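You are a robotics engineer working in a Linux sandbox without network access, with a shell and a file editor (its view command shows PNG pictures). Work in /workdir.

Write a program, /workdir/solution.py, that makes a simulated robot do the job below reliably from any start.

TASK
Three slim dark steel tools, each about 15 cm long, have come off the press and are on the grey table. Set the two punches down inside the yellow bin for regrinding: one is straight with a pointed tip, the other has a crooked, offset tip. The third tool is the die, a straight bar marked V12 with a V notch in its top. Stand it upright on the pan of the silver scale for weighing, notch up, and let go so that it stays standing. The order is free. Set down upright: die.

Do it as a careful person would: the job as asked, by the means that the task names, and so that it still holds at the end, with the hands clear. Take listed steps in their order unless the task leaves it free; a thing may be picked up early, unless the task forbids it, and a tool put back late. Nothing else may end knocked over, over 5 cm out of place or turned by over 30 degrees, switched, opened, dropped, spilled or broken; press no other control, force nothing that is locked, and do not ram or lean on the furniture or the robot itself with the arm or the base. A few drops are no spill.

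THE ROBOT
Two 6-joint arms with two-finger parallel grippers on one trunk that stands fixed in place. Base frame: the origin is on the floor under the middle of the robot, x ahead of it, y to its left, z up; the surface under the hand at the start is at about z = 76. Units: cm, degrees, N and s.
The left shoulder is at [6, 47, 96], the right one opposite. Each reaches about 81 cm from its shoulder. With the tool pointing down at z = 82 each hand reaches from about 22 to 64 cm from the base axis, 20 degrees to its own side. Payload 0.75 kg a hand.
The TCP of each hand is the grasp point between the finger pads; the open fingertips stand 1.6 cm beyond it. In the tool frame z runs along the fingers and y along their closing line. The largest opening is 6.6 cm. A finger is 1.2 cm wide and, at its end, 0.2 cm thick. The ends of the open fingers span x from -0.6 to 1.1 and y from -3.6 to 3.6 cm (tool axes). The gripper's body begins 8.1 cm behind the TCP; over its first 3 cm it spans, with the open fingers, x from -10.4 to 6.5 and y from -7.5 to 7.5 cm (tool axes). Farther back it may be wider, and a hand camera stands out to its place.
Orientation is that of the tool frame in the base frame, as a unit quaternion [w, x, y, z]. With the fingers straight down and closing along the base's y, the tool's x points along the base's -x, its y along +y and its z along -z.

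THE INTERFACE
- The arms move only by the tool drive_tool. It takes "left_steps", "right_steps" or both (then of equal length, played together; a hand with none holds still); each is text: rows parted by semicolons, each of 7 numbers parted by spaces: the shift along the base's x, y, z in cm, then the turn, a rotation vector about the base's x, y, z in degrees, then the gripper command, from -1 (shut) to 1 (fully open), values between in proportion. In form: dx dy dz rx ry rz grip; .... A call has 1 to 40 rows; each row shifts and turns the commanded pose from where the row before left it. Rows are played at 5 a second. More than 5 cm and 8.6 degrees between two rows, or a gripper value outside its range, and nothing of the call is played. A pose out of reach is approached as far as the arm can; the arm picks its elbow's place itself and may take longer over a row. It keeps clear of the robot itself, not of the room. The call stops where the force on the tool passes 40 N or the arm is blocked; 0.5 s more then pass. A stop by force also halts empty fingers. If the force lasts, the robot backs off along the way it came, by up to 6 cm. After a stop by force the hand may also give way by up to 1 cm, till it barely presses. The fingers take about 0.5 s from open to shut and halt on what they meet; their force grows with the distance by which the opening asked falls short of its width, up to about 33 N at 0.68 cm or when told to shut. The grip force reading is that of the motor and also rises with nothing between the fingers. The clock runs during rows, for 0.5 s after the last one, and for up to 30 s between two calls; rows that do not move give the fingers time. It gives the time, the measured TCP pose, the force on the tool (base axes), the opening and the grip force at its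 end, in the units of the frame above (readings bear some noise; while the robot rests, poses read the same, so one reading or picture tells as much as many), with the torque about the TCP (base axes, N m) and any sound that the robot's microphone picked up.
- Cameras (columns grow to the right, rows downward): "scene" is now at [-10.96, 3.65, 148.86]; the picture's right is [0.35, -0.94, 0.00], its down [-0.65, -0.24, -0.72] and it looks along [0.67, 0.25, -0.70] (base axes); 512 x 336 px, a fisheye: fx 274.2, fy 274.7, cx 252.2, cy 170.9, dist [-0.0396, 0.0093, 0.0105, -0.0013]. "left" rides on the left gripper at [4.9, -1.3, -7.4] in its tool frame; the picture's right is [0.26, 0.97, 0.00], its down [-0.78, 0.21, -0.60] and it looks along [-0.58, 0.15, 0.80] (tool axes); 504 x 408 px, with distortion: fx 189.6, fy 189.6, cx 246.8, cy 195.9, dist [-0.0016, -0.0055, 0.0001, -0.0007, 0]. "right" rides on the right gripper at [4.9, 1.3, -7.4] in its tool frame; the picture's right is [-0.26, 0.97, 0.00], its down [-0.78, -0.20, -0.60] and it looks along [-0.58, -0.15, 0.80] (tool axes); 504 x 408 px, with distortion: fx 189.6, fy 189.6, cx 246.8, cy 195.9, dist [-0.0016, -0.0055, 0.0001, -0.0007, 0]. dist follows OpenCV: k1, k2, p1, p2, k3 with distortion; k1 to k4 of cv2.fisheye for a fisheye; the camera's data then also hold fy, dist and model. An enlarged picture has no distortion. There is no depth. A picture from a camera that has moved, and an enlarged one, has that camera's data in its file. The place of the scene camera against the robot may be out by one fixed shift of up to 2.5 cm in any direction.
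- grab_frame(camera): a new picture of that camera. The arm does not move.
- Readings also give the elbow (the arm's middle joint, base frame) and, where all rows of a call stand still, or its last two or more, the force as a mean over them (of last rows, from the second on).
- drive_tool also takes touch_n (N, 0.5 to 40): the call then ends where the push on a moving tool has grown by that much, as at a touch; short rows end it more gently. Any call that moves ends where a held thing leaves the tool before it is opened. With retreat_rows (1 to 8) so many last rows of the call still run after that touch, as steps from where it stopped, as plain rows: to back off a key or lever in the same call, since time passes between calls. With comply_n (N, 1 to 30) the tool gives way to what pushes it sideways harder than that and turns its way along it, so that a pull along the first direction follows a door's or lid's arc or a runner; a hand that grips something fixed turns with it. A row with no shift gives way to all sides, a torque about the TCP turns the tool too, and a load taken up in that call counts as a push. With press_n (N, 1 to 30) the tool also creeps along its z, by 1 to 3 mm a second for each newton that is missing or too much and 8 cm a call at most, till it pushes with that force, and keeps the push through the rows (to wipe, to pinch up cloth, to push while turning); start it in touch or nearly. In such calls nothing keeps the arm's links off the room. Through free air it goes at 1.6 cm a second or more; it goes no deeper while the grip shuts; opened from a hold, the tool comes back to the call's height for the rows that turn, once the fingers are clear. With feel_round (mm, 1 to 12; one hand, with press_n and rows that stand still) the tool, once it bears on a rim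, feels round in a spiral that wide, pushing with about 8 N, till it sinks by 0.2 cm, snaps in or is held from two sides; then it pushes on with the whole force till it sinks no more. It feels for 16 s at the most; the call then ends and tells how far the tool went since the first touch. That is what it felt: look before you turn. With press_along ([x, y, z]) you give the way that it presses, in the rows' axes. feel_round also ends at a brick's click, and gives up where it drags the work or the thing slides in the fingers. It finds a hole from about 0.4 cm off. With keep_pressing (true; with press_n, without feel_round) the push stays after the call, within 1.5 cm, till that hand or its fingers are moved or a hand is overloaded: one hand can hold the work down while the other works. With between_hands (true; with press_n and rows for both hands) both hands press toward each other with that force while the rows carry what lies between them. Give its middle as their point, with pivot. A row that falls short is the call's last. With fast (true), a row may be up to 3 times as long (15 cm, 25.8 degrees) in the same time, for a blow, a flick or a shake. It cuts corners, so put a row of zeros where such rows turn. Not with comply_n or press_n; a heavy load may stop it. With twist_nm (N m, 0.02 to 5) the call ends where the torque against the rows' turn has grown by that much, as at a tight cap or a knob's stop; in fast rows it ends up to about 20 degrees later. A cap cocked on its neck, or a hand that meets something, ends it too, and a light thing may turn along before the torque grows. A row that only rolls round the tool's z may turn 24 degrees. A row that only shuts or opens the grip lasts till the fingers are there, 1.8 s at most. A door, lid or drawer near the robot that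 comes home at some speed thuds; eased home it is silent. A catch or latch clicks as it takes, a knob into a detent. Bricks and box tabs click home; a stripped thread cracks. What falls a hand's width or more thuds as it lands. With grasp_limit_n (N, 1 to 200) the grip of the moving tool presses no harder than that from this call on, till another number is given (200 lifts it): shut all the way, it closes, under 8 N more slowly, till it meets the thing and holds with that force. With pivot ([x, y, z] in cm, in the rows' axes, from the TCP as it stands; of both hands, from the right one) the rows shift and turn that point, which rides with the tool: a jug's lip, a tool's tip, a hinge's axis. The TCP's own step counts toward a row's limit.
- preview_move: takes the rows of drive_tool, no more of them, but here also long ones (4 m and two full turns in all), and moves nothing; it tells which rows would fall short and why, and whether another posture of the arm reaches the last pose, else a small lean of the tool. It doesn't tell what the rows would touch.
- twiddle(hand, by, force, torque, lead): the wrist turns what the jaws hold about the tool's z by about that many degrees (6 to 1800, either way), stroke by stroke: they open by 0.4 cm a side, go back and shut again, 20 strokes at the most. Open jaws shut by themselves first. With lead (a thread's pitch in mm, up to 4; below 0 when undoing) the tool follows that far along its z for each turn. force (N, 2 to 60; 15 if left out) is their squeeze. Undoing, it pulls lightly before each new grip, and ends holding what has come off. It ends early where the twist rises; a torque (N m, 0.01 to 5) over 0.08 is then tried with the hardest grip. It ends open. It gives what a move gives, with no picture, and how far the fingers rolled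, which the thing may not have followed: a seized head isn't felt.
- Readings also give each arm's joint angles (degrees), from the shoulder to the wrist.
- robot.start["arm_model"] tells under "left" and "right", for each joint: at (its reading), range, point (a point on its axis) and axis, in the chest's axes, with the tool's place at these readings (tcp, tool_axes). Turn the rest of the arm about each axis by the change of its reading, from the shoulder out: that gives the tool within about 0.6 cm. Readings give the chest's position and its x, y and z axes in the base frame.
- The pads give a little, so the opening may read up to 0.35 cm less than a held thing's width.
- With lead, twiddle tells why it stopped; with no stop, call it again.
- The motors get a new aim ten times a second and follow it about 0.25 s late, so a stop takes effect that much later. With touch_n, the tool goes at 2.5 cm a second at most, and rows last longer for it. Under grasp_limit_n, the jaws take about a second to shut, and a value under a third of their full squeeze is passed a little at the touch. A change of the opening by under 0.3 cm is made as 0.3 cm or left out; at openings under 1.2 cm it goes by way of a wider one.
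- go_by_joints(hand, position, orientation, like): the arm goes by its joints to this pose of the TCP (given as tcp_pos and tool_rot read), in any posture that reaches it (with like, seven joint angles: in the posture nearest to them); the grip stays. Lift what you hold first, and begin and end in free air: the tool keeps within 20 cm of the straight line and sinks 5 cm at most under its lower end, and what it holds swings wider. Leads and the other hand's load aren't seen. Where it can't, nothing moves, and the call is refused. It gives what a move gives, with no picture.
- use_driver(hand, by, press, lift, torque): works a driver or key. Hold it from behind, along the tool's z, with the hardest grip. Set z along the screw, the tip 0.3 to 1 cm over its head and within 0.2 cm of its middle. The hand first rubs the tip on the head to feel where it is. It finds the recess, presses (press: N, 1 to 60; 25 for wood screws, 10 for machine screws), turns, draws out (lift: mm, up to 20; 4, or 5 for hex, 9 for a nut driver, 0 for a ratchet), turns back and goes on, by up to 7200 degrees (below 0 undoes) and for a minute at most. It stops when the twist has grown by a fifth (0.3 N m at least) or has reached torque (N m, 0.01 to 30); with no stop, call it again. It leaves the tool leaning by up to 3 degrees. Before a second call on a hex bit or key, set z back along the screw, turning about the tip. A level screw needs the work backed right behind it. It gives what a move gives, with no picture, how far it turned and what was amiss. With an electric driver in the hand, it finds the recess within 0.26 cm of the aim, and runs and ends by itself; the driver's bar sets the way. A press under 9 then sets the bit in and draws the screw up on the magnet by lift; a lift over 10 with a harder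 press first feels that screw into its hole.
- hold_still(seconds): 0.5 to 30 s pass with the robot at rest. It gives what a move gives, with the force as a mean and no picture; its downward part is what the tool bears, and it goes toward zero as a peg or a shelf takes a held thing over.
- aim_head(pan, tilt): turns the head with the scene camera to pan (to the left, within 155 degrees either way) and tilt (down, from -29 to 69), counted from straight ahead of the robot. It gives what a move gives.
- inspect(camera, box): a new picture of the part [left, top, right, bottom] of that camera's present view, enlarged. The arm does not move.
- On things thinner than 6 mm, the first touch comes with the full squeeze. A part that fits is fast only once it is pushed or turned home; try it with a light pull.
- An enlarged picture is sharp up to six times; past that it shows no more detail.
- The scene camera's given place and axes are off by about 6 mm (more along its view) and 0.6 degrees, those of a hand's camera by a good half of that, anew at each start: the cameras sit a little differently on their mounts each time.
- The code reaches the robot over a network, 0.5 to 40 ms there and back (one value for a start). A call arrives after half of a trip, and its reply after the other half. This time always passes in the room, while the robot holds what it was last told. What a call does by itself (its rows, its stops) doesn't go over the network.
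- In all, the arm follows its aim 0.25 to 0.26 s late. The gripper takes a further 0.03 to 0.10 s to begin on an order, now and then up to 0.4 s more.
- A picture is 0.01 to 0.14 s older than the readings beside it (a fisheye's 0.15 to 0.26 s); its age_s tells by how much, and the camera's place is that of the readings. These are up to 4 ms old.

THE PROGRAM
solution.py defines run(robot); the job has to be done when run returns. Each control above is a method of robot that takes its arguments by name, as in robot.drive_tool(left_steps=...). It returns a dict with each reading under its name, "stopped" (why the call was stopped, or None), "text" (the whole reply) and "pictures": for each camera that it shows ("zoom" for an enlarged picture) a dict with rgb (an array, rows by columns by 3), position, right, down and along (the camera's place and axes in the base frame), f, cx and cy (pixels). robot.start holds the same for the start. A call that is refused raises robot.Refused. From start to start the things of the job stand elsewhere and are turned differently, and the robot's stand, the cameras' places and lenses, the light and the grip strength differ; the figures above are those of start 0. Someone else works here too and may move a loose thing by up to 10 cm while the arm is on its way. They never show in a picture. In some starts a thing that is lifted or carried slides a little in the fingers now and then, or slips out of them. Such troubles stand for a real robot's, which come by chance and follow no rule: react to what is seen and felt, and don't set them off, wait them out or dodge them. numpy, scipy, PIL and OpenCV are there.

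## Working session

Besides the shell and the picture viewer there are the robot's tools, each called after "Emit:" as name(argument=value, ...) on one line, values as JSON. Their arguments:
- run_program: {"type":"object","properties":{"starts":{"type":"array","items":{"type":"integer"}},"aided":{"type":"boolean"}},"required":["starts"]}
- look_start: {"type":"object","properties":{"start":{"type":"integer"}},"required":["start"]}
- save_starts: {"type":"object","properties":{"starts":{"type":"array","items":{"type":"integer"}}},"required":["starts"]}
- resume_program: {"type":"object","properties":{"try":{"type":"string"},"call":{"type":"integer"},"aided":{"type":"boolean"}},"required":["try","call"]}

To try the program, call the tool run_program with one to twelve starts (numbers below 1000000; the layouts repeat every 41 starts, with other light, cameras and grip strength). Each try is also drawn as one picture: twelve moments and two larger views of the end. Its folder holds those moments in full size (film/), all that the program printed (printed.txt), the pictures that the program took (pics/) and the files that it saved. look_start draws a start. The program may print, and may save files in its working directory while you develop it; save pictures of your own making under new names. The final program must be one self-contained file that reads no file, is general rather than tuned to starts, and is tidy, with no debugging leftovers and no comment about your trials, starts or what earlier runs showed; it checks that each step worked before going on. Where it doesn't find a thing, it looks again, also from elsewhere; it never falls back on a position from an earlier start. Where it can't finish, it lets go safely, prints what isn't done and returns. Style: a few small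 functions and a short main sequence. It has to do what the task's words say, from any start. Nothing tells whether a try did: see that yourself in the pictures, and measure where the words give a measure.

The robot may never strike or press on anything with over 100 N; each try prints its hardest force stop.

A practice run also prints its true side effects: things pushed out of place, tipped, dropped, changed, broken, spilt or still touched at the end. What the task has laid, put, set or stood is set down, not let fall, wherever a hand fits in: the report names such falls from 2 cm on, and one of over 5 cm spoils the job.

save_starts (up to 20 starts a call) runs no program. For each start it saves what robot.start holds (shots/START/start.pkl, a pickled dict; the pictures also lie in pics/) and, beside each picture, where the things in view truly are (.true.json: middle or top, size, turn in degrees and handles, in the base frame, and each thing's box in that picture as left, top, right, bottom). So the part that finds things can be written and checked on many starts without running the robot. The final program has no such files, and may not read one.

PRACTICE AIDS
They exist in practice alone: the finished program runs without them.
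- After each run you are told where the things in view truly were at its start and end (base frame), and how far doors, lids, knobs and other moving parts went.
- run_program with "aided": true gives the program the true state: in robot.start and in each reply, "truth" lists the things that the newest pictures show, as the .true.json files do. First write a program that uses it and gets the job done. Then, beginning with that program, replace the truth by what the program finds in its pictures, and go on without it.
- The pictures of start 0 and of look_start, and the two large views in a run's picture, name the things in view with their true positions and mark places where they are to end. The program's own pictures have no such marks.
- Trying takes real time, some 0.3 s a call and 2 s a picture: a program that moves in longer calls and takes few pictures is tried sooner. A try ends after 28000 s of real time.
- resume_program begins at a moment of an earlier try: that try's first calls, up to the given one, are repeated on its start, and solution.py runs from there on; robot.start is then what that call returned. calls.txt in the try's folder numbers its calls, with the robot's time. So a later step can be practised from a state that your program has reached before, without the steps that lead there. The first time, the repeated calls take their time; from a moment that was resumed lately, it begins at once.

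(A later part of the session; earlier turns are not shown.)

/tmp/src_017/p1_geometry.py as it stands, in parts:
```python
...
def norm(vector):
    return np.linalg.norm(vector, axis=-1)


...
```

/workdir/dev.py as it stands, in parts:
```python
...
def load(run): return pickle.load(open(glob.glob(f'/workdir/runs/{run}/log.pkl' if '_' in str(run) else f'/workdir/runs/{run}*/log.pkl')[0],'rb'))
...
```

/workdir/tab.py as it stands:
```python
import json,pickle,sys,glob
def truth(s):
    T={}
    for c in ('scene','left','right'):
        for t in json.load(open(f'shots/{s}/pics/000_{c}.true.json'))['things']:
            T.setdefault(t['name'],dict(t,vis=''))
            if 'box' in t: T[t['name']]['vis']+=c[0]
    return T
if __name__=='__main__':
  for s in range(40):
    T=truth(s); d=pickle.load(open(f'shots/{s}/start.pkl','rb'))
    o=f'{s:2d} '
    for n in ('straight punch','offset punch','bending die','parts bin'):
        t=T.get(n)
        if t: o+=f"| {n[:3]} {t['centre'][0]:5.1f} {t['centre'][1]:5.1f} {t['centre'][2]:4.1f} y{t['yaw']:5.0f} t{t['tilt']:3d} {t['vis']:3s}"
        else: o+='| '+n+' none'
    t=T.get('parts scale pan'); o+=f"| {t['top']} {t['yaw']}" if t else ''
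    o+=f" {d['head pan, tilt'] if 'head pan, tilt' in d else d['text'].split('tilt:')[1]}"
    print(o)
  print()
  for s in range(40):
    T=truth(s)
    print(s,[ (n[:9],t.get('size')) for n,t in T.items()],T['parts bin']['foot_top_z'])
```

```bash
cd /workdir; export OMP_NUM_THREADS=1 OPENBLAS_NUM_THREADS=1; cat > t25.py <<'E'
import glob,pickle,numpy as np
for r in sorted(glob.glob('runs/01[3-7]*')):
    try: L=pickle.load(open(r+'/log.pkl','rb'))
    except Exception as e: print(r,e); continue
    last={}; out=[]; held=False; binp=None
    for i,(n,k,o) in enumerate(L):
        for t in o.get('truth') or []:
            c=t.get('centre') or t.get('top'); 
            if c is None: continue
            c=np.array(c); nm=t['name']
            if nm=='parts bin': binp=(c,t['yaw'])
            if nm in ('straight punch','offset punch','bending die') and not (abs(c[2]-76.7)<.4 or abs(c[2]-83.5)<.1): last[nm]=(last.get(nm,(c,))[0],last.get(nm,(0,0))[1],True); continue
            if nm in last and np.linalg.norm(c-last[nm][0])>1.2:
                out.append('%s%s@%d %s->%s dyaw %s'%(nm[:8],' (fell)' if last[nm][2] else '',i,last[nm][0][:2],c[:2],(t.get('yaw') or 0)-(last[nm][1] or 0)))
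            last[nm]=(c,t.get('yaw'),False)
    if out: print(r[5:],'bin',binp[0][:2],binp[1],'\n    '+'\n    '.join(out))
E
python3 t25.py 2>&1 | cut -c1-150
```

```text
013_start0 bin [37.7  6.4] -114.0 
    angle br@87 [61.8 42. ]->[74.8 42. ] dyaw -7.0
    angle br@88 [74.8 42. ]->[61.8 42. ] dyaw 7.0
    angle br@88 [61.8 42. ]->[74.8 42. ] dyaw -7.0
    angle br@89 [74.8 42. ]->[61.8 42. ] dyaw 7.0
    angle br@89 [61.8 42. ]->[74.8 42. ] dyaw -7.0
    angle br@90 [74.8 42. ]->[61.8 42. ] dyaw 7.0
    angle br@90 [61.8 42. ]->[74.8 42. ] dyaw -7.0
    angle br@91 [74.8 42. ]->[61.8 42. ] dyaw 7.0
    angle br@91 [61.8 42. ]->[74.8 42. ] dyaw -7.0
    angle br@91 [74.8 42. ]->[74.8 56. ] dyaw 6.0
    angle br@92 [74.8 56. ]->[61.8 42. ] dyaw 1.0
    angle br@92 [61.8 42. ]->[74.8 42. ] dyaw -7.0
    angle br@92 [74.8 42. ]->[74.8 56. ] dyaw 6.0
    angle br@93 [74.8 56. ]->[61.8 42. ] dyaw 1.0
    angle br@93 [61.8 42. ]->[74.8 42. ] dyaw -7.0
    angle br@93 [74.8 42. ]->[74.8 56. ] dyaw 6.0
    angle br@94 [74.8 56. ]->[61.8 42. ] dyaw 1.0
    angle br@94 [61.8 42. ]->[74.8 42. ] dyaw -7.0
    angle br@94 [74.8 42. ]->[74.8 56. ] dyaw 6.0
    channel @94 [62. 56.]->[62. 70.] dyaw 8.0
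    angle br@95 [74.8 56. ]->[61.8 42. ] dyaw 1.0
    channel @95 [62. 70.]->[62. 56.] dyaw -8.0
    angle br@95 [61.8 42. ]->[74.8 42. ] dyaw -7.0
    angle br@95 [74.8 42. ]->[74.8 56. ] dyaw 6.0
    channel @95 [62. 56.]->[62. 70.] dyaw 8.0
    angle br@96 [74.8 56. ]->[61.8 42. ] dyaw 1.0
    channel @96 [62. 70.]->[62. 56.] dyaw -8.0
    angle br@96 [61.8 42. ]->[74.8 42. ] dyaw -7.0
    angle br@96 [74.8 42. ]->[74.8 56. ] dyaw 6.0
    channel @96 [62. 56.]->[62. 70.] dyaw 8.0
    angle br@97 [74.8 56. ]->[61.8 42. ] dyaw 1.0
    channel @97 [62. 70.]->[62. 56.] dyaw -8.0
    angle br@97 [61.8 42. ]->[74.8 42. ] dyaw -7.0
    angle br@97 [74.8 42. ]->[74.8 56. ] dyaw 6.0
    channel @97 [62. 56.]->[62. 70.] dyaw 8.0
    angle br@98 [74.8 56. ]->[61.8 42. ] dyaw 1.0
    channel @98 [62. 70.]->[62. 56.] dyaw -8.0
    angle br@98 [61.8 42. ]->[74.8 42. ] dyaw -7.0
    channel @98 [62. 56.]->[62. 70.] dyaw 8.0
    angle br@98 [74.8 42. ]->[74.8 56. ] dyaw 6.0
    straight (fell)@116 [41.1 30.9]->[37.2  7.4] dyaw 40.0
    angle br@124 [74.8 56. ]->[61.8 42. ] dyaw 1.0
    channel @124 [62. 70.]->[62. 56.] dyaw -8.0
013_start14 bin [35.1 12.4] 70.0 
    job card@42 [ 83. -31.]->[ 95. -33.] dyaw 0
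    job card@43 [ 95. -33.]->[ 83. -31.] dyaw 0
    job card@43 [ 83. -31.]->[ 95. -33.] dyaw 0
    job card@44 [ 95. -33.]->[ 83. -31.] dyaw 0
    job card@44 [ 83. -31.]->[ 95. -33.] dyaw 0
    job card@45 [ 95. -33.]->[ 83. -31.] dyaw 0
    job card@45 [ 83. -31.]->[ 95. -33.] dyaw 0
    job card@46 [ 95. -33.]->[ 83. -31.] dyaw 0
    job card@50 [ 83. -31.]->[ 95. -33.] dyaw 0
    job card@51 [ 95. -33.]->[ 83. -31.] dyaw 0
    job card@53 [ 83. -31.]->[ 95. -33.] dyaw 0
    job card@54 [ 95. -33.]->[ 83. -31.] dyaw 0
    job card@57 [ 83. -31.]->[ 95. -33.] dyaw 0
    job card@57 [ 88.  -47.5]->[ 99. -49.] dyaw -9.0
    job card@58 [ 95. -33.]->[ 83. -31.] dyaw 0
    job card@58 [ 99. -49.]->[ 88.  -47.5] dyaw 9.0
    job card@60 [ 83. -31.]->[ 95. -33.] dyaw 0
    job card@61 [ 95. -33.]->[ 83. -31.] dyaw 0
    job card@61 [ 83. -31.]->[ 95. -33.] dyaw 0
    job card@62 [ 95. -33.]->[ 83. -31.] dyaw 0
    job card@62 [ 83. -31.]->[ 95. -33.] dyaw 0
    job card@63 [ 95. -33.]->[ 83. -31.] dyaw 0
    job card@64 [ 83. -31.]->[ 95. -33.] dyaw 0
    job card@64 [ 88.  -47.5]->[ 99. -49.] dyaw -9.0
    job card@65 [ 95. -33.]->[ 83. -31.] dyaw 0
    job card@65 [ 99. -49.]->[ 88.  -47.5] dyaw 9.0
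    job card@67 [ 83. -31.]->[ 95. -33.] dyaw 0
    job card@68 [ 95. -33.]->[ 83. -31.] dyaw 0
    job card@68 [ 83. -31.]->[ 95. -33.] dyaw 0
    job card@69 [ 95. -33.]->[ 83. -31.] dyaw 0
    job card@69 [ 83. -31.]->[ 95. -33.] dyaw 0
    job card@70 [ 95. -33.]->[ 83. -31.] dyaw 0
    job card@71 [ 83. -31.]->[ 95. -33.] dyaw 0
    job card@71 [ 88.  -47.5]->[ 99. -49.] dyaw -9.0
    job card@72 [ 95. -33.]->[ 83. -31.] dyaw 0
    job card@72 [ 99. -49.]->[ 88.  -47.5] dyaw 9.0
    job card@74 [ 83. -31.]->[ 95. -33.] dyaw 0
    job card@75 [ 95. -33.]->[ 83. -31.] dyaw 0
    job card@78 [ 83. -31.]->[ 95. -33.] dyaw 0
    job card@79 [ 95. -33.]->[ 83. -31.] dyaw 0
    job card@81 [ 83. -31.]->[ 95. -33.] dyaw 0
    job card@82 [ 95. -33.]->[ 83. -31.] dyaw 0
    job card@87 [ 83. -31.]->[ 95. -33.] dyaw 0
    job card@88 [ 95. -33.]->[ 83. -31.] dyaw 0
    job card@92 [ 83. -31.]->[ 95. -33.] dyaw 0
    job card@93 [ 95. -33.]->[ 83. -31.] dyaw 0
    job card@100 [ 83. -31.]->[ 95. -33.] dyaw 0
    job card@101 [ 95. -33.]->[ 83. -31.] dyaw 0
    job card@105 [ 83. -31.]->[ 95. -33.] dyaw 0
    job card@106 [ 95. -33.]->[ 83. -31.] dyaw 0
    job card@113 [ 83. -31.]->[ 95. -33.] dyaw 0
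    job card@114 [ 95. -33.]->[ 83. -31.] dyaw 0
    job card@118 [ 83. -31.]->[ 95. -33.] dyaw 0
    job card@119 [ 95. -33.]->[ 83. -31.] dyaw 0
    job card@126 [ 83. -31.]->[ 95. -33.] dyaw 0
    job card@127 [ 95. -33.]->[ 83. -31.] dyaw 0
    job card@131 [ 83. -31.]->[ 95. -33.] dyaw 0
    job card@132 [ 95. -33.]->[ 83. -31.] dyaw 0
    job card@139 [ 83. -31.]->[ 95. -33.] dyaw 0
    job card@140 [ 95. -33.]->[ 83. -31.] dyaw 0
    job card@144 [ 83. -31.]->[ 95. -33.] dyaw 0
    job card@145 [ 95. -33.]->[ 83. -31.] dyaw 0
    job card@152 [ 83. -31.]->[ 95. -33.] dyaw 0
    job card@153 [ 95. -33.]->[ 83. -31.] dyaw 0
    job card@157 [ 83. -31.]->[ 95. -33.] dyaw 0
    job card@158 [ 95. -33.]->[ 83. -31.] dyaw 0
    job card@165 [ 83. -31.]->[ 95. -33.] dyaw 0
    job card@166 [ 95. -33.]->[ 83. -31.] dyaw 0
    job card@170 [ 83. -31.]->[ 95. -33.] dyaw 0
    job card@171 [ 95. -33.]->[ 83. -31.] dyaw 0
013_start17 bin [46.6  8.2] 95.0 
    job card@42 [ 88. -36.]->[100. -38.] dyaw 0
    job card@43 [100. -38.]->[ 88. -36.] dyaw 0
    job card@43 [ 88. -36.]->[100. -38.] dyaw 0
    job card@44 [100. -38.]->[ 88. -36.] dyaw 0
    job card@44 [ 88. -36.]->[100. -38.] dyaw 0
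    job card@45 [100. -38.]->[ 88. -36.] dyaw 0
    job card@45 [ 88. -36.]->[100. -38.] dyaw 0
    job card@46 [100. -38.]->[ 88. -36.] dyaw 0
    job card@46 [ 88. -36.]->[100. -38.] dyaw 0
    job card@47 [100. -38.]->[ 88. -36.] dyaw 0
    job card@51 [ 88. -36.]->[100. -38.] dyaw 0
    job card@52 [100. -38.]->[ 88. -36.] dyaw 0
    job card@54 [ 88. -36.]->[100. -38.] dyaw 0
    job card@55 [100. -38.]->[ 88. -36.] dyaw 0
    job card@59 [ 88. -36.]->[100. -38.] dyaw 0
    job card@60 [100. -38.]->[ 88. -36.] dyaw 0
    angle br@122 [61.8 42. ]->[74.8 42. ] dyaw -7.0
    angle br@123 [74.8 42. ]->[61.8 42. ] dyaw 7.0
    angle br@123 [61.8 42. ]->[74.8 42. ] dyaw -7.0
    angle br@124 [74.8 42. ]->[61.8 42. ] dyaw 7.0
    angle br@124 [61.8 42. ]->[74.8 42. ] dyaw -7.0
    angle br@125 [74.8 42. ]->[61.8 42. ] dyaw 7.0
    angle br@125 [61.8 42. ]->[74.8 42. ] dyaw -7.0
    angle br@126 [74.8 42. ]->[61.8 42. ] dyaw 7.0
    angle br@126 [61.8 42. ]->[74.8 42. ] dyaw -7.0
    angle br@127 [74.8 42. ]->[61.8 42. ] dyaw 7.0
    angle br@171 [61.8 42. ]->[74.8 42. ] dyaw -7.0
    angle br@172 [74.8 42. ]->[61.8 42. ] dyaw 7.0
    angle br@174 [61.8 42. ]->[74.8 42. ] dyaw -7.0
    angle br@175 [74.8 42. ]->[61.8 42. ] dyaw 7.0
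    angle br@175 [61.8 42. ]->[74.8 42. ] dyaw -7.0
    angle br@175 [74.8 42. ]->[74.8 56. ] dyaw 6.0
    angle br@176 [74.8 56. ]->[61.8 42. ] dyaw 1.0
    angle br@176 [61.8 42. ]->[74.8 42. ] dyaw -7.0
    angle br@176 [74.8 42. ]->[74.8 56. ] dyaw 6.0
    angle br@177 [74.8 56. ]->[61.8 42. ] dyaw 1.0
    angle br@177 [61.8 42. ]->[74.8 42. ] dyaw -7.0
    angle br@178 [74.8 42. ]->[61.8 42. ] dyaw 7.0
    angle br@178 [61.8 42. ]->[74.8 42. ] dyaw -7.0
    angle br@178 [74.8 42. ]->[74.8 56. ] dyaw 6.0
    angle br@179 [74.8 56. ]->[61.8 42. ] dyaw 1.0
    angle br@179 [61.8 42. ]->[74.8 42. ] dyaw -7.0
    angle br@179 [74.8 42. ]->[74.8 56. ] dyaw 6.0
    angle br@180 [74.8 56. ]->[61.8 42. ] dyaw 1.0
    angle br@224 [61.8 42. ]->[74.8 42. ] dyaw -7.0
    angle br@225 [74.8 42. ]->[61.8 42. ] dyaw 7.0
    angle br@227 [61.8 42. ]->[74.8 42. ] dyaw -7.0
    angle br@228 [74.8 42. ]->[61.8 42. ] dyaw 7.0
    angle br@228 [61.8 42. ]->[74.8 42. ] dyaw -7.0
    angle br@229 [74.8 42. ]->[61.8 42. ] dyaw 7.0
    angle br@229 [61.8 42. ]->[74.8 42. ] dyaw -7.0
    angle br@230 [74.8 42. ]->[61.8 42. ] dyaw 7.0
    angle br@230 [61.8 42. ]->[74.8 42. ] dyaw -7.0
    angle br@231 [74.8 42. ]->[61.8 42. ] dyaw 7.0
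    angle br@231 [61.8 42. ]->[74.8 42. ] dyaw -7.0
    angle br@232 [74.8 42. ]->[61.8 42. ] dyaw 7.0
    angle br@232 [61.8 42. ]->[74.8 42. ] dyaw -7.0
    angle br@233 [74.8 42. ]->[61.8 42. ] dyaw 7.0
    angle br@281 [61.8 42. ]->[74.8 42. ] dyaw -7.0
    angle br@282 [74.8 42. ]->[61.8 42. ] dyaw 7.0
    angle br@282 [61.8 42. ]->[74.8 42. ] dyaw -7.0
    angle br@283 [74.8 42. ]->[61.8 42. ] dyaw 7.0
    angle br@283 [61.8 42. ]->[74.8 42. ] dyaw -7.0
    angle br@284 [74.8 42. ]->[61.8 42. ] dyaw 7.0
    angle br@284 [61.8 42. ]->[74.8 42. ] dyaw -7.0
    angle br@285 [74.8 42. ]->[61.8 42. ] dyaw 7.0
    angle br@285 [61.8 42. ]->[74.8 42. ] dyaw -7.0
    angle br@286 [74.8 42. ]->[61.8 42. ] dyaw 7.0
    angle br@334 [61.8 42. ]->[74.8 42. ] dyaw -7.0
    angle br@334 [74.8 42. ]->[74.8 56. ] dyaw 6.0
    angle br@335 [74.8 56. ]->[61.8 42. ] dyaw 1.0
    angle br@335 [61.8 42. ]->[74.8 42. ] dyaw -7.0
    angle br@335 [74.8 42. ]->[74.8 56. ] dyaw 6.0
    angle br@336 [74.8 56. ]->[61.8 42. ] dyaw 1.0
    angle br@336 [61.8 42. ]->[74.8 42. ] dyaw -7.0
    angle br@337 [74.8 42. ]->[61.8 42. ] dyaw 7.0
    angle br@337 [61.8 42. ]->[74.8 42. ] dyaw -7.0
    angle br@337 [74.8 42. ]->[74.8 56. ] dyaw 6.0
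    angle br@338 [74.8 56. ]->[61.8 42. ] dyaw 1.0
    angle br@338 [61.8 42. ]->[74.8 42. ] dyaw -7.0
    angle br@338 [74.8 42. ]->[74.8 56. ] dyaw 6.0
    angle br@339 [74.8 56. ]->[61.8 42. ] dyaw 1.0
    angle br@388 [61.8 42. ]->[74.8 42. ] dyaw -7.0
    angle br@389 [74.8 42. ]->[61.8 42. ] dyaw 7.0
    angle br@389 [61.8 42. ]->[74.8 42. ] dyaw -7.0
    angle br@390 [74.8 42. ]->[61.8 42. ] dyaw 7.0
    angle br@390 [61.8 42. ]->[74.8 42. ] dyaw -7.0
    angle br@391 [74.8 42. ]->[61.8 42. ] dyaw 7.0
    angle br@391 [61.8 42. ]->[74.8 42. ] dyaw -7.0
    angle br@392 [74.8 42. ]->[61.8 42. ] dyaw 7.0
    angle br@392 [61.8 42. ]->[74.8 42. ] dyaw -7.0
    angle br@393 [74.8 42. ]->[61.8 42. ] dyaw 7.0
    angle br@393 [61.8 42. ]->[74.8 42. ] dyaw -7.0
    angle br@394 [74.8 42. ]->[61.8 42. ] dyaw 7.0
    angle br@440 [61.8 42. ]->[74.8 42. ] dyaw -7.0
    angle br@441 [74.8 42. ]->[61.8 42. ] dyaw 7.0
    angle br@443 [61.8 42. ]->[74.8 42. ] dyaw -7.0
    angle br@444 [74.8 42. ]->[61.8 42. ] dyaw 7.0
    angle br@444 [61.8 42. ]->[74.8 42. ] dyaw -7.0
    angle br@445 [74.8 42. ]->[61.8 42. ] dyaw 7.0
    angle br@445 [61.8 42. ]->[74.8 42. ] dyaw -7.0
    angle br@446 [74.8 42. ]->[61.8 42. ] dyaw 7.0
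    angle br@446 [61.8 42. ]->[74.8 42. ] dyaw -7.0
    angle br@447 [74.8 42. ]->[61.8 42. ] dyaw 7.0
    angle br@447 [61.8 42. ]->[74.8 42. ] dyaw -7.0
    angle br@448 [74.8 42. ]->[61.8 42. ] dyaw 7.0
    angle br@448 [61.8 42. ]->[74.8 42. ] dyaw -7.0
    angle br@449 [74.8 42. ]->[61.8 42. ] dyaw 7.0
    angle br@453 [61.8 42. ]->[74.8 42. ] dyaw -7.0
    angle br@454 [74.8 42. ]->[61.8 42. ] dyaw 7.0
    angle br@454 [61.8 42. ]->[74.8 42. ] dyaw -7.0
    angle br@455 [74.8 42. ]->[61.8 42. ] dyaw 7.0
    angle br@455 [61.8 42. ]->[74.8 42. ] dyaw -7.0
    angle br@456 [74.8 42. ]->[61.8 42. ] dyaw 7.0
    angle br@456 [61.8 42. ]->[74.8 42. ] dyaw -7.0
    angle br@457 [74.8 42. ]->[61.8 42. ] dyaw 7.0
    angle br@457 [61.8 42. ]->[74.8 42. ] dyaw -7.0
    angle br@457 [74.8 42. ]->[74.8 56. ] dyaw 6.0
    angle br@458 [74.8 56. ]->[61.8 42. ] dyaw 1.0
    angle br@458 [61.8 42. ]->[74.8 42. ] dyaw -7.0
    angle br@458 [74.8 42. ]->[74.8 56. ] dyaw 6.0
    angle br@459 [74.8 56. ]->[61.8 42. ] dyaw 1.0
    angle br@459 [61.8 42. ]->[74.8 42. ] dyaw -7.0
    angle br@460 [74.8 42. ]->[61.8 42. ] dyaw 7.0
    angle br@460 [61.8 42. ]->[74.8 42. ] dyaw -7.0
    angle br@460 [74.8 42. ]->[74.8 56. ] dyaw 6.0
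    angle br@461 [74.8 56. ]->[61.8 42. ] dyaw 1.0
    angle br@461 [61.8 42. ]->[74.8 42. ] dyaw -7.0
    angle br@462 [74.8 42. ]->[61.8 42. ] dyaw 7.0
    angle br@462 [61.8 42. ]->[74.8 42. ] dyaw -7.0
    angle br@463 [74.8 42. ]->[61.8 42. ] dyaw 7.0
    angle br@463 [61.8 42. ]->[74.8 42. ] dyaw -7.0
    angle br@463 [74.8 42. ]->[74.8 56. ] dyaw 6.0
    angle br@464 [74.8 56. ]->[61.8 42. ] dyaw 1.0
    angle br@464 [61.8 42. ]->[74.8 42. ] dyaw -7.0
    angle br@465 [74.8 42. ]->[61.8 42. ] dyaw 7.0
    angle br@465 [61.8 42. ]->[74.8 42. ] dyaw -7.0
    angle br@466 [74.8 42. ]->[61.8 42. ] dyaw 7.0
    straight (fell)@484 [41.1 31. ]->[46.5  9.6] dyaw 3.0
    offset p (fell)@528 [ 36.1 -14. ]->[44.7  4. ] dyaw 79.0
013_start2 bin [32.6  8.6] -106.0 
    channel @26 [57. 56.]->[57. 70.] dyaw 8.0
    channel @27 [57. 70.]->[57. 56.] dyaw -8.0
    channel @27 [57. 56.]->[57. 70.] dyaw 8.0
    channel @28 [57. 70.]->[57. 56.] dyaw -8.0
    channel @33 [57. 56.]->[57. 70.] dyaw 8.0
    channel @34 [57. 70.]->[57. 56.] dyaw -8.0
    channel @39 [57. 56.]->[57. 70.] dyaw 8.0
    channel @40 [57. 70.]->[57. 56.] dyaw -8.0
    channel @40 [57. 56.]->[57. 70.] dyaw 8.0
    channel @41 [57. 70.]->[57. 56.] dyaw -8.0
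    channel @43 [57. 56.]->[57. 70.] dyaw 8.0
    channel @44 [57. 70.]->[57. 56.] dyaw -8.0
    channel @44 [57. 56.]->[57. 70.] dyaw 8.0
    channel @45 [57. 70.]->[57. 56.] dyaw -8.0
    channel @61 [57. 56.]->[57. 70.] dyaw 8.0
    channel @153 [57. 70.]->[57. 56.] dyaw -8.0
    angle br@204 [56.8 42. ]->[69.8 42. ] dyaw -7.0
    angle br@205 [69.8 42. ]->[56.8 42. ] dyaw 7.0
    angle br@205 [56.8 42. ]->[69.8 42. ] dyaw -7.0
    angle br@206 [69.8 42. ]->[56.8 42. ] dyaw 7.0
    angle br@206 [56.8 42. ]->[69.8 42. ] dyaw -7.0
    angle br@207 [69.8 42. ]->[56.8 42. ] dyaw 7.0
    angle br@207 [56.8 42. ]->[69.8 42. ] dyaw -7.0
    angle br@208 [69.8 42. ]->[56.8 42. ] dyaw 7.0
    angle br@208 [56.8 42. ]->[69.8 42. ] dyaw -7.0
    angle br@209 [69.8 42. ]->[56.8 42. ] dyaw 7.0
    angle br@209 [56.8 42. ]->[69.8 42. ] dyaw -7.0
    angle br@210 [69.8 42. ]->[56.8 42. ] dyaw 7.0
    angle br@216 [56.8 42. ]->[69.8 42. ] dyaw -7.0
    angle br@217 [69.8 42. ]->[56.8 42. ] dyaw 7.0
    angle br@219 [56.8 42. ]->[69.8 42. ] dyaw -7.0
    angle br@220 [69.8 42. ]->[56.8 42. ] dyaw 7.0
    angle br@220 [56.8 42. ]->[69.8 42. ] dyaw -7.0
    angle br@221 [69.8 42. ]->[56.8 42. ] dyaw 7.0
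    angle br@221 [56.8 42. ]->[69.8 42. ] dyaw -7.0
    angle br@222 [69.8 42. ]->[56.8 42. ] dyaw 7.0
    angle br@222 [56.8 42. ]->[69.8 42. ] dyaw -7.0
    angle br@223 [69.8 42. ]->[56.8 42. ] dyaw 7.0
    angle br@223 [56.8 42. ]->[69.8 42. ] dyaw -7.0
    angle br@224 [69.8 42. ]->[56.8 42. ] dyaw 7.0
    angle br@224 [56.8 42. ]->[69.8 42. ] dyaw -7.0
    angle br@225 [69.8 42. ]->[56.8 42. ] dyaw 7.0
    angle br@225 [56.8 42. ]->[69.8 42. ] dyaw -7.0
    angle br@226 [69.8 42. ]->[56.8 42. ] dyaw 7.0
< truncated lines 302-3772 >
...  angle br@198 [74.8 42. ]->[74.8 56. ] dyaw 6.0
    angle br@199 [74.8 56. ]->[61.8 42. ] dyaw 1.0
    angle br@199 [61.8 42. ]->[74.8 42. ] dyaw -7.0
    angle br@199 [74.8 42. ]->[74.8 56. ] dyaw 6.0
    angle br@200 [74.8 56. ]->[61.8 42. ] dyaw 1.0
    angle br@200 [61.8 42. ]->[74.8 42. ] dyaw -7.0
    angle br@200 [74.8 42. ]->[74.8 56. ] dyaw 6.0
    angle br@201 [74.8 56. ]->[61.8 42. ] dyaw 1.0
    angle br@201 [61.8 42. ]->[74.8 42. ] dyaw -7.0
    angle br@201 [74.8 42. ]->[74.8 56. ] dyaw 6.0
    angle br@202 [74.8 56. ]->[61.8 42. ] dyaw 1.0
    angle br@202 [61.8 42. ]->[74.8 42. ] dyaw -7.0
    angle br@202 [74.8 42. ]->[74.8 56. ] dyaw 6.0
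    angle br@203 [74.8 56. ]->[61.8 42. ] dyaw 1.0
    angle br@203 [61.8 42. ]->[74.8 42. ] dyaw -7.0
    angle br@203 [74.8 42. ]->[74.8 56. ] dyaw 6.0
    channel @203 [62. 56.]->[62. 70.] dyaw 8.0
    angle br@204 [74.8 56. ]->[61.8 42. ] dyaw 1.0
    channel @204 [62. 70.]->[62. 56.] dyaw -8.0
    angle br@204 [61.8 42. ]->[74.8 42. ] dyaw -7.0
    angle br@204 [74.8 42. ]->[74.8 56. ] dyaw 6.0
    channel @204 [62. 56.]->[62. 70.] dyaw 8.0
    angle br@205 [74.8 56. ]->[61.8 42. ] dyaw 1.0
    channel @205 [62. 70.]->[62. 56.] dyaw -8.0
    angle br@205 [61.8 42. ]->[74.8 42. ] dyaw -7.0
    channel @205 [62. 56.]->[62. 70.] dyaw 8.0
    angle br@206 [74.8 42. ]->[61.8 42. ] dyaw 7.0
    straight (fell)@223 [40.7 31.2]->[39.6 12.4] dyaw 206.0
    offset p@237 [ 36.5 -14. ]->[ 39.  -23.3] dyaw 61.0
    channel @243 [62. 70.]->[62. 56.] dyaw -8.0
017_start37 bin [38.5  9.4] 58.0 
    bending  (fell)@47 [ 39.1 -11.5]->[34.3 -6. ] dyaw 22.0
    aluminiu@121 [86.7 -1.5]->[86.9 15.9] dyaw 0.0
    angle br@139 [56.8 42. ]->[69.8 42. ] dyaw -7.0
    angle br@140 [69.8 42. ]->[56.8 42. ] dyaw 7.0
    angle br@140 [56.8 42. ]->[69.8 42. ] dyaw -7.0
    angle br@141 [69.8 42. ]->[56.8 42. ] dyaw 7.0
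    angle br@141 [56.8 42. ]->[69.8 42. ] dyaw -7.0
    angle br@142 [69.8 42. ]->[56.8 42. ] dyaw 7.0
    angle br@142 [56.8 42. ]->[69.8 42. ] dyaw -7.0
    angle br@143 [69.8 42. ]->[56.8 42. ] dyaw 7.0
    angle br@143 [56.8 42. ]->[69.8 42. ] dyaw -7.0
    angle br@144 [69.8 42. ]->[56.8 42. ] dyaw 7.0
    angle br@144 [56.8 42. ]->[69.8 42. ] dyaw -7.0
    angle br@145 [69.8 42. ]->[56.8 42. ] dyaw 7.0
    angle br@145 [56.8 42. ]->[69.8 42. ] dyaw -7.0
    angle br@146 [69.8 42. ]->[56.8 42. ] dyaw 7.0
    angle br@146 [56.8 42. ]->[69.8 42. ] dyaw -7.0
    angle br@147 [69.8 42. ]->[56.8 42. ] dyaw 7.0
    angle br@147 [56.8 42. ]->[69.8 42. ] dyaw -7.0
    angle br@148 [69.8 42. ]->[56.8 42. ] dyaw 7.0
    angle br@148 [56.8 42. ]->[69.8 42. ] dyaw -7.0
    angle br@149 [69.8 42. ]->[56.8 42. ] dyaw 7.0
    angle br@149 [56.8 42. ]->[69.8 42. ] dyaw -7.0
    angle br@150 [69.8 42. ]->[56.8 42. ] dyaw 7.0
    angle br@150 [56.8 42. ]->[69.8 42. ] dyaw -7.0
    angle br@150 [69.8 42. ]->[69.8 56. ] dyaw 6.0
    angle br@151 [69.8 56. ]->[56.8 42. ] dyaw 1.0
    angle br@151 [56.8 42. ]->[69.8 42. ] dyaw -7.0
    angle br@151 [69.8 42. ]->[69.8 56. ] dyaw 6.0
    angle br@152 [69.8 56. ]->[56.8 42. ] dyaw 1.0
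    angle br@152 [56.8 42. ]->[69.8 42. ] dyaw -7.0
    straight (fell)@153 [36.1 31. ]->[38.7 31. ] dyaw 77.0
    angle br@153 [69.8 42. ]->[56.8 42. ] dyaw 7.0
    angle br@153 [56.8 42. ]->[69.8 42. ] dyaw -7.0
    angle br@154 [69.8 42. ]->[56.8 42. ] dyaw 7.0
    angle br@154 [56.8 42. ]->[69.8 42. ] dyaw -7.0
    angle br@155 [69.8 42. ]->[56.8 42. ] dyaw 7.0
    angle br@177 [56.8 42. ]->[69.8 42. ] dyaw -7.0
    angle br@178 [69.8 42. ]->[56.8 42. ] dyaw 7.0
    angle br@178 [56.8 42. ]->[69.8 42. ] dyaw -7.0
    angle br@179 [69.8 42. ]->[56.8 42. ] dyaw 7.0
    angle br@179 [56.8 42. ]->[69.8 42. ] dyaw -7.0
    angle br@180 [69.8 42. ]->[56.8 42. ] dyaw 7.0
    angle br@180 [56.8 42. ]->[69.8 42. ] dyaw -7.0
    angle br@181 [69.8 42. ]->[56.8 42. ] dyaw 7.0
    angle br@181 [56.8 42. ]->[69.8 42. ] dyaw -7.0
    angle br@182 [69.8 42. ]->[56.8 42. ] dyaw 7.0
    angle br@182 [56.8 42. ]->[69.8 42. ] dyaw -7.0
    angle br@182 [69.8 42. ]->[69.8 56. ] dyaw 6.0
    angle br@183 [69.8 56. ]->[56.8 42. ] dyaw 1.0
    angle br@183 [56.8 42. ]->[69.8 42. ] dyaw -7.0
    angle br@183 [69.8 42. ]->[69.8 56. ] dyaw 6.0
    angle br@184 [69.8 56. ]->[56.8 42. ] dyaw 1.0
    angle br@184 [56.8 42. ]->[69.8 42. ] dyaw -7.0
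    angle br@184 [69.8 42. ]->[69.8 56. ] dyaw 6.0
    angle br@185 [69.8 56. ]->[56.8 42. ] dyaw 1.0
    angle br@185 [56.8 42. ]->[69.8 42. ] dyaw -7.0
    angle br@185 [69.8 42. ]->[69.8 56. ] dyaw 6.0
    angle br@186 [69.8 56. ]->[56.8 42. ] dyaw 1.0
    angle br@186 [56.8 42. ]->[69.8 42. ] dyaw -7.0
    angle br@186 [69.8 42. ]->[69.8 56. ] dyaw 6.0
    angle br@187 [69.8 56. ]->[56.8 42. ] dyaw 1.0
    angle br@187 [56.8 42. ]->[69.8 42. ] dyaw -7.0
    angle br@187 [69.8 42. ]->[69.8 56. ] dyaw 6.0
    angle br@188 [69.8 56. ]->[56.8 42. ] dyaw 1.0
    angle br@188 [56.8 42. ]->[69.8 42. ] dyaw -7.0
    angle br@188 [69.8 42. ]->[69.8 56. ] dyaw 6.0
    angle br@189 [69.8 56. ]->[56.8 42. ] dyaw 1.0
    angle br@189 [56.8 42. ]->[69.8 42. ] dyaw -7.0
    angle br@189 [69.8 42. ]->[69.8 56. ] dyaw 6.0
    angle br@190 [69.8 56. ]->[56.8 42. ] dyaw 1.0
    angle br@190 [56.8 42. ]->[69.8 42. ] dyaw -7.0
    angle br@190 [69.8 42. ]->[69.8 56. ] dyaw 6.0
    angle br@191 [69.8 56. ]->[56.8 42. ] dyaw 1.0
    angle br@191 [56.8 42. ]->[69.8 42. ] dyaw -7.0
    angle br@191 [69.8 42. ]->[69.8 56. ] dyaw 6.0
    angle br@192 [69.8 56. ]->[56.8 42. ] dyaw 1.0
    angle br@214 [56.8 42. ]->[69.8 42. ] dyaw -7.0
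    angle br@215 [69.8 42. ]->[56.8 42. ] dyaw 7.0
    angle br@215 [56.8 42. ]->[69.8 42. ] dyaw -7.0
    angle br@216 [69.8 42. ]->[56.8 42. ] dyaw 7.0
    angle br@216 [56.8 42. ]->[69.8 42. ] dyaw -7.0
    angle br@217 [69.8 42. ]->[56.8 42. ] dyaw 7.0
    angle br@217 [56.8 42. ]->[69.8 42. ] dyaw -7.0
    angle br@218 [69.8 42. ]->[56.8 42. ] dyaw 7.0
    angle br@218 [56.8 42. ]->[69.8 42. ] dyaw -7.0
    angle br@219 [69.8 42. ]->[56.8 42. ] dyaw 7.0
    angle br@219 [56.8 42. ]->[69.8 42. ] dyaw -7.0
    angle br@219 [69.8 42. ]->[69.8 56. ] dyaw 6.0
    angle br@220 [69.8 56. ]->[56.8 42. ] dyaw 1.0
    angle br@220 [56.8 42. ]->[69.8 42. ] dyaw -7.0
    angle br@220 [69.8 42. ]->[69.8 56. ] dyaw 6.0
    angle br@221 [69.8 56. ]->[56.8 42. ] dyaw 1.0
    angle br@221 [56.8 42. ]->[69.8 42. ] dyaw -7.0
    angle br@221 [69.8 42. ]->[69.8 56. ] dyaw 6.0
    angle br@222 [69.8 56. ]->[56.8 42. ] dyaw 1.0
    angle br@222 [56.8 42. ]->[69.8 42. ] dyaw -7.0
    angle br@222 [69.8 42. ]->[69.8 56. ] dyaw 6.0
    angle br@223 [69.8 56. ]->[56.8 42. ] dyaw 1.0
    angle br@223 [56.8 42. ]->[69.8 42. ] dyaw -7.0
    angle br@223 [69.8 42. ]->[69.8 56. ] dyaw 6.0
    angle br@224 [69.8 56. ]->[56.8 42. ] dyaw 1.0
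    angle br@224 [56.8 42. ]->[69.8 42. ] dyaw -7.0
    angle br@224 [69.8 42. ]->[69.8 56. ] dyaw 6.0
    angle br@225 [69.8 56. ]->[56.8 42. ] dyaw 1.0
    angle br@225 [56.8 42. ]->[69.8 42. ] dyaw -7.0
    angle br@225 [69.8 42. ]->[69.8 56. ] dyaw 6.0
    angle br@226 [69.8 56. ]->[56.8 42. ] dyaw 1.0
    angle br@226 [56.8 42. ]->[69.8 42. ] dyaw -7.0
    angle br@226 [69.8 42. ]->[69.8 56. ] dyaw 6.0
    angle br@227 [69.8 56. ]->[56.8 42. ] dyaw 1.0
    angle br@227 [56.8 42. ]->[69.8 42. ] dyaw -7.0
    angle br@227 [69.8 42. ]->[69.8 56. ] dyaw 6.0
    angle br@228 [69.8 56. ]->[56.8 42. ] dyaw 1.0
    straight (fell)@245 [38.3 31.2]->[38.1 11. ] dyaw -142.0
    angle br@429 [56.8 42. ]->[69.8 42. ] dyaw -7.0
    angle br@430 [69.8 42. ]->[56.8 42. ] dyaw 7.0
    angle br@430 [56.8 42. ]->[69.8 42. ] dyaw -7.0
    angle br@431 [69.8 42. ]->[56.8 42. ] dyaw 7.0
    angle br@431 [56.8 42. ]->[69.8 42. ] dyaw -7.0
    angle br@432 [69.8 42. ]->[56.8 42. ] dyaw 7.0
    angle br@432 [56.8 42. ]->[69.8 42. ] dyaw -7.0
    angle br@433 [69.8 42. ]->[56.8 42. ] dyaw 7.0
    angle br@433 [56.8 42. ]->[69.8 42. ] dyaw -7.0
    angle br@434 [69.8 42. ]->[56.8 42. ] dyaw 7.0
    angle br@434 [56.8 42. ]->[69.8 42. ] dyaw -7.0
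    angle br@435 [69.8 42. ]->[56.8 42. ] dyaw 7.0
    angle br@435 [56.8 42. ]->[69.8 42. ] dyaw -7.0
    angle br@436 [69.8 42. ]->[56.8 42. ] dyaw 7.0
    angle br@436 [56.8 42. ]->[69.8 42. ] dyaw -7.0
    angle br@437 [69.8 42. ]->[56.8 42. ] dyaw 7.0
    angle br@437 [56.8 42. ]->[69.8 42. ] dyaw -7.0
    angle br@438 [69.8 42. ]->[56.8 42. ] dyaw 7.0
    angle br@438 [56.8 42. ]->[69.8 42. ] dyaw -7.0
    angle br@439 [69.8 42. ]->[56.8 42. ] dyaw 7.0
    angle br@439 [56.8 42. ]->[69.8 42. ] dyaw -7.0
    angle br@440 [69.8 42. ]->[56.8 42. ] dyaw 7.0
    angle br@440 [56.8 42. ]->[69.8 42. ] dyaw -7.0
    angle br@441 [69.8 42. ]->[56.8 42. ] dyaw 7.0
    angle br@457 [56.8 42. ]->[69.8 42. ] dyaw -7.0
    angle br@457 [69.8 42. ]->[69.8 56. ] dyaw 6.0
    angle br@458 [69.8 56. ]->[56.8 42. ] dyaw 1.0
    angle br@458 [56.8 42. ]->[69.8 42. ] dyaw -7.0
    angle br@458 [69.8 42. ]->[69.8 56. ] dyaw 6.0
    angle br@459 [69.8 56. ]->[56.8 42. ] dyaw 1.0
    angle br@459 [56.8 42. ]->[69.8 42. ] dyaw -7.0
    angle br@459 [69.8 42. ]->[69.8 56. ] dyaw 6.0
    angle br@460 [69.8 56. ]->[56.8 42. ] dyaw 1.0
    angle br@460 [56.8 42. ]->[69.8 42. ] dyaw -7.0
    angle br@460 [69.8 42. ]->[69.8 56. ] dyaw 6.0
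    angle br@461 [69.8 56. ]->[56.8 42. ] dyaw 1.0
    angle br@461 [56.8 42. ]->[69.8 42. ] dyaw -7.0
    angle br@461 [69.8 42. ]->[69.8 56. ] dyaw 6.0
    angle br@462 [69.8 56. ]->[56.8 42. ] dyaw 1.0
    angle br@462 [56.8 42. ]->[69.8 42. ] dyaw -7.0
    angle br@462 [69.8 42. ]->[69.8 56. ] dyaw 6.0
    angle br@463 [69.8 56. ]->[56.8 42. ] dyaw 1.0
    angle br@463 [56.8 42. ]->[69.8 42. ] dyaw -7.0
    angle br@463 [69.8 42. ]->[69.8 56. ] dyaw 6.0
    angle br@464 [69.8 56. ]->[56.8 42. ] dyaw 1.0
    angle br@464 [56.8 42. ]->[69.8 42. ] dyaw -7.0
    angle br@464 [69.8 42. ]->[69.8 56. ] dyaw 6.0
    angle br@465 [69.8 56. ]->[56.8 42. ] dyaw 1.0
    angle br@465 [56.8 42. ]->[69.8 42. ] dyaw -7.0
    angle br@465 [69.8 42. ]->[69.8 56. ] dyaw 6.0
    angle br@466 [69.8 56. ]->[56.8 42. ] dyaw 1.0
    angle br@466 [56.8 42. ]->[69.8 42. ] dyaw -7.0
    angle br@466 [69.8 42. ]->[69.8 56. ] dyaw 6.0
    angle br@467 [69.8 56. ]->[56.8 42. ] dyaw 1.0
    angle br@467 [56.8 42. ]->[69.8 42. ] dyaw -7.0
    angle br@467 [69.8 42. ]->[69.8 56. ] dyaw 6.0
    angle br@468 [69.8 56. ]->[56.8 42. ] dyaw 1.0
    angle br@468 [56.8 42. ]->[69.8 42. ] dyaw -7.0
    angle br@468 [69.8 42. ]->[69.8 56. ] dyaw 6.0
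    angle br@469 [69.8 56. ]->[56.8 42. ] dyaw 1.0
    angle br@469 [56.8 42. ]->[69.8 42. ] dyaw -7.0
    angle br@469 [69.8 42. ]->[69.8 56. ] dyaw 6.0
    angle br@470 [69.8 56. ]->[56.8 42. ] dyaw 1.0
    angle br@470 [56.8 42. ]->[69.8 42. ] dyaw -7.0
    angle br@470 [69.8 42. ]->[69.8 56. ] dyaw 6.0
    angle br@471 [69.8 56. ]->[56.8 42. ] dyaw 1.0
    angle br@471 [56.8 42. ]->[69.8 42. ] dyaw -7.0
    angle br@471 [69.8 42. ]->[69.8 56. ] dyaw 6.0
    angle br@472 [69.8 56. ]->[56.8 42. ] dyaw 1.0
    angle br@472 [56.8 42. ]->[69.8 42. ] dyaw -7.0
    angle br@472 [69.8 42. ]->[69.8 56. ] dyaw 6.0
    angle br@473 [69.8 56. ]->[56.8 42. ] dyaw 1.0
017_start38 bin [32.5 11. ] -107.0 
    angle br@132 [56.8 42. ]->[69.8 42. ] dyaw -7.0
    angle br@133 [69.8 42. ]->[56.8 42. ] dyaw 7.0
    angle br@133 [56.8 42. ]->[69.8 42. ] dyaw -7.0
    angle br@134 [69.8 42. ]->[56.8 42. ] dyaw 7.0
    angle br@134 [56.8 42. ]->[69.8 42. ] dyaw -7.0
    angle br@135 [69.8 42. ]->[56.8 42. ] dyaw 7.0
    angle br@135 [56.8 42. ]->[69.8 42. ] dyaw -7.0
    angle br@136 [69.8 42. ]->[56.8 42. ] dyaw 7.0
    angle br@136 [56.8 42. ]->[69.8 42. ] dyaw -7.0
    angle br@137 [69.8 42. ]->[56.8 42. ] dyaw 7.0
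    angle br@137 [56.8 42. ]->[69.8 42. ] dyaw -7.0
    angle br@137 [69.8 42. ]->[69.8 56. ] dyaw 6.0
    angle br@138 [69.8 56. ]->[56.8 42. ] dyaw 1.0
    angle br@138 [56.8 42. ]->[69.8 42. ] dyaw -7.0
    angle br@138 [69.8 42. ]->[69.8 56. ] dyaw 6.0
    angle br@139 [69.8 56. ]->[56.8 42. ] dyaw 1.0
    angle br@139 [56.8 42. ]->[69.8 42. ] dyaw -7.0
    angle br@139 [69.8 42. ]->[69.8 56. ] dyaw 6.0
    angle br@140 [69.8 56. ]->[56.8 42. ] dyaw 1.0
    angle br@140 [56.8 42. ]->[69.8 42. ] dyaw -7.0
    angle br@140 [69.8 42. ]->[69.8 56. ] dyaw 6.0
    angle br@141 [69.8 56. ]->[56.8 42. ] dyaw 1.0
    angle br@141 [56.8 42. ]->[69.8 42. ] dyaw -7.0
    angle br@141 [69.8 42. ]->[69.8 56. ] dyaw 6.0
    angle br@142 [69.8 56. ]->[56.8 42. ] dyaw 1.0
    angle br@142 [56.8 42. ]->[69.8 42. ] dyaw -7.0
    angle br@142 [69.8 42. ]->[69.8 56. ] dyaw 6.0
    angle br@143 [69.8 56. ]->[56.8 42. ] dyaw 1.0
    angle br@143 [56.8 42. ]->[69.8 42. ] dyaw -7.0
    channel @143 [57. 56.]->[57. 70.] dyaw 8.0
    angle br@144 [69.8 42. ]->[56.8 42. ] dyaw 7.0
    channel @144 [57. 70.]->[57. 56.] dyaw -8.0
    angle br@144 [56.8 42. ]->[69.8 42. ] dyaw -7.0
    channel @144 [57. 56.]->[57. 70.] dyaw 8.0
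    angle br@145 [69.8 42. ]->[56.8 42. ] dyaw 7.0
    channel @145 [57. 70.]->[57. 56.] dyaw -8.0
    angle br@145 [56.8 42. ]->[69.8 42. ] dyaw -7.0
    angle br@146 [69.8 42. ]->[56.8 42. ] dyaw 7.0
    angle br@146 [56.8 42. ]->[69.8 42. ] dyaw -7.0
    angle br@147 [69.8 42. ]->[56.8 42. ] dyaw 7.0
    angle br@147 [56.8 42. ]->[69.8 42. ] dyaw -7.0
    angle br@148 [69.8 42. ]->[56.8 42. ] dyaw 7.0
    angle br@171 [56.8 42. ]->[69.8 42. ] dyaw -7.0
    angle br@172 [69.8 42. ]->[56.8 42. ] dyaw 7.0
    angle br@172 [56.8 42. ]->[69.8 42. ] dyaw -7.0
    angle br@173 [69.8 42. ]->[56.8 42. ] dyaw 7.0
    angle br@173 [56.8 42. ]->[69.8 42. ] dyaw -7.0
    angle br@174 [69.8 42. ]->[56.8 42. ] dyaw 7.0
    angle br@174 [56.8 42. ]->[69.8 42. ] dyaw -7.0
    angle br@175 [69.8 42. ]->[56.8 42. ] dyaw 7.0
    angle br@175 [56.8 42. ]->[69.8 42. ] dyaw -7.0
    angle br@176 [69.8 42. ]->[56.8 42. ] dyaw 7.0
    angle br@176 [56.8 42. ]->[69.8 42. ] dyaw -7.0
    angle br@177 [69.8 42. ]->[56.8 42. ] dyaw 7.0
    angle br@177 [56.8 42. ]->[69.8 42. ] dyaw -7.0
    angle br@178 [69.8 42. ]->[56.8 42. ] dyaw 7.0
    angle br@178 [56.8 42. ]->[69.8 42. ] dyaw -7.0
    angle br@179 [69.8 42. ]->[56.8 42. ] dyaw 7.0
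    angle br@179 [56.8 42. ]->[69.8 42. ] dyaw -7.0
    angle br@180 [69.8 42. ]->[56.8 42. ] dyaw 7.0
    angle br@180 [56.8 42. ]->[69.8 42. ] dyaw -7.0
    angle br@181 [69.8 42. ]->[56.8 42. ] dyaw 7.0
    angle br@181 [56.8 42. ]->[69.8 42. ] dyaw -7.0
    angle br@182 [69.8 42. ]->[56.8 42. ] dyaw 7.0
    angle br@182 [56.8 42. ]->[69.8 42. ] dyaw -7.0
    angle br@183 [69.8 42. ]->[56.8 42. ] dyaw 7.0
    angle br@183 [56.8 42. ]->[69.8 42. ] dyaw -7.0
    angle br@184 [69.8 42. ]->[56.8 42. ] dyaw 7.0
    straight (fell)@203 [35.9 30.4]->[30.1 11.8] dyaw 173.0
    offset p (fell)@227 [ 31.5 -14. ]->[ 30.1 -12.9] dyaw 8.0
    offset p (fell)@309 [ 29.8 -11.8]->[31.5  9.7] dyaw -169.0
    offset p (fell)@320 [31.5  9.7]->[32.1  7.2] dyaw 37.0
```

```bash
cd /workdir; cat > t25.py <<'E'
import glob,pickle,numpy as np
for r in sorted(glob.glob('runs/01[3-7]*')):
    try: L=pickle.load(open(r+'/log.pkl','rb'))
    except Exception as e: continue
    last={}; out=[]
    for i,(n,k,o) in enumerate(L):
        for t in o.get('truth') or []:
            nm=t['name']
            if nm not in ('straight punch','offset punch','bending die','parts bin'): continue
            c=np.array(t['centre'])
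            if nm!='parts bin' and not (abs(c[2]-76.7)<.2 or abs(c[2]-83.5)<.05):
                if nm in last: last[nm]=(*last[nm][:2],True)
                continue
            if nm in last and not last[nm][2] and np.linalg.norm(c-last[nm][0])>2:
                out.append('%s@%d %s->%s dyaw %s'%(nm[:8],i,last[nm][0][:2],c[:2],(t.get('yaw') or 0)-(last[nm][1] or 0)))
            last[nm]=(c,t.get('yaw'),False)
    if out: print(r[5:],'bin',last['parts bin'][0][:2],last['parts bin'][1],'; '.join(out[:3]))
E
python3 t25.py 2>&1 | cut -c1-200 | head -30
```

```text
013_start2 bin [32.6  8.6] -106.0 offset p@346 [ 31.5 -14. ]->[ 29.6 -12.8] dyaw 169.0; offset p@350 [ 27.4 -11.3]->[25.2 -9.8] dyaw -139.0
013_start5 bin [35.1  7.2] -2.0 straight@98 [36. 31.]->[39.3 31. ] dyaw 256.0; straight@100 [39.5 31. ]->[42.2 31. ] dyaw 11.0; straight@102 [43. 31.]->[45.  30.9] dyaw -236.0
014_start11 bin [35.   5.6] 102.0 offset p@130 [ 29.3 -22.8]->[ 27.1 -26.6] dyaw -12.0
014_start3 bin [35.3  8.6] -96.0 offset p@155 [ 31.5 -14. ]->[ 25.9 -14.4] dyaw 321.0
014_start6 bin [33.7  1.3] 104.0 straight@85 [34.6 26.5]->[32.  27.4] dyaw -42.0; straight@86 [32.  27.4]->[28.3 28.7] dyaw -32.0
015_start25 bin [38.3 13.4] 90.0 straight@124 [36. 36.]->[33.3 41.6] dyaw 0.0
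016_start19 bin [30.9  3. ] -93.0 straight@103 [36. 31.]->[38.4 35.3] dyaw -24.0
016_start22 bin [31.4  9.3] 81.0 offset p@283 [31.5 -9. ]->[ 27.4 -12.7] dyaw 349.0
016_start4 bin [34.2  9.9] 3.0 straight@103 [36. 31.]->[39.8 30.7] dyaw -64.0
016_start7 bin [35.5  6.9] 111.0 straight@108 [36. 31.]->[45.  27.6] dyaw -5.0
017_start22 bin [31.3  9.3] 82.0 straight@136 [36. 36.]->[26.6 38.2] dyaw 18.0
017_start32 bin [39.8 10.2] 79.0 offset p@260 [32.4 -9.4]->[ 36.2 -12.4] dyaw -94.0
017_start35 bin [36.4  6.8] 107.0 offset p@222 [ 31.5 -14. ]->[ 27.9 -19.7] dyaw 173.0
017_start36 bin [37.8 13.8] -91.0 offset p@237 [ 36.5 -14. ]->[ 39.  -23.3] dyaw 61.0
```

```bash
cd /workdir; export OMP_NUM_THREADS=1 OPENBLAS_NUM_THREADS=1; sed -n 1,40p t9.py; ls shots | head -3; ls shots/0 shots/0/pics
```

```text
from dev import *
from tab import truth
import sys
class R:
    def __init__(s,n): s.start=pickle.load(open(f'shots/{n}/start.pkl','rb'))
    def aim_head(s,**k): pass
    def grab_frame(s,**k): return s.start
def cell_of(n):
    c=Cell(R(n)); T=truth(n)
    for t,name in ((c.bin,'parts bin'),(c.die,'bending die'),(c.punches[0],'straight punch'),(c.punches[1],'offset punch')): t.pose=true_pose(T[name])[1]
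    o=c.punches[1].pose[:3,3]; c.scale.pose=pose([o[0]+31.5,o[1]-1,76])
    return c
if __name__=='__main__':
  for n in map(int,sys.argv[1:]):
    c=cell_of(n); t0=time.time()
    s=f'{n:2d} '
    c.die.pose=pose(c.scale.pose[:3,3]+(0,0,1.8))@UPRIGHT
    p=c.punches[1]
    for arm in c.arms:
        G=lying_grasps(p,(20,28,35)); gc=grasp_cost(c,arm,p,G,5.4); res=[]
        for i in np.argsort(gc)[:3 if arm.sign>0 else 6]:
            held=inverse(G[i])@p.pose; cost,tool,touch=plan_laying(c,arm,p,held); res.append((cost+gc[i],i,tool,touch,touch@held))
        cost,i,tool,touch,laid=min(res,key=lambda r:r[0])
        s+=f' | g{i:2d} {gc[i]:4.1f} c{cost:4.1f} z {tool[2,3]-76:4.1f} d{norm(arm.wrist(tool)):.1f} '+' '.join('%4.0f'%v for v in arm.polar(tool)[3:])
    print(s,flush=True)
0
1
10
shots/0:
pics
start.pkl

shots/0/pics:
000_left.json
000_left.png
000_left.true.json
000_right.json
000_right.png
000_right.true.json
000_scene.json
000_scene.png
000_scene.true.json
```

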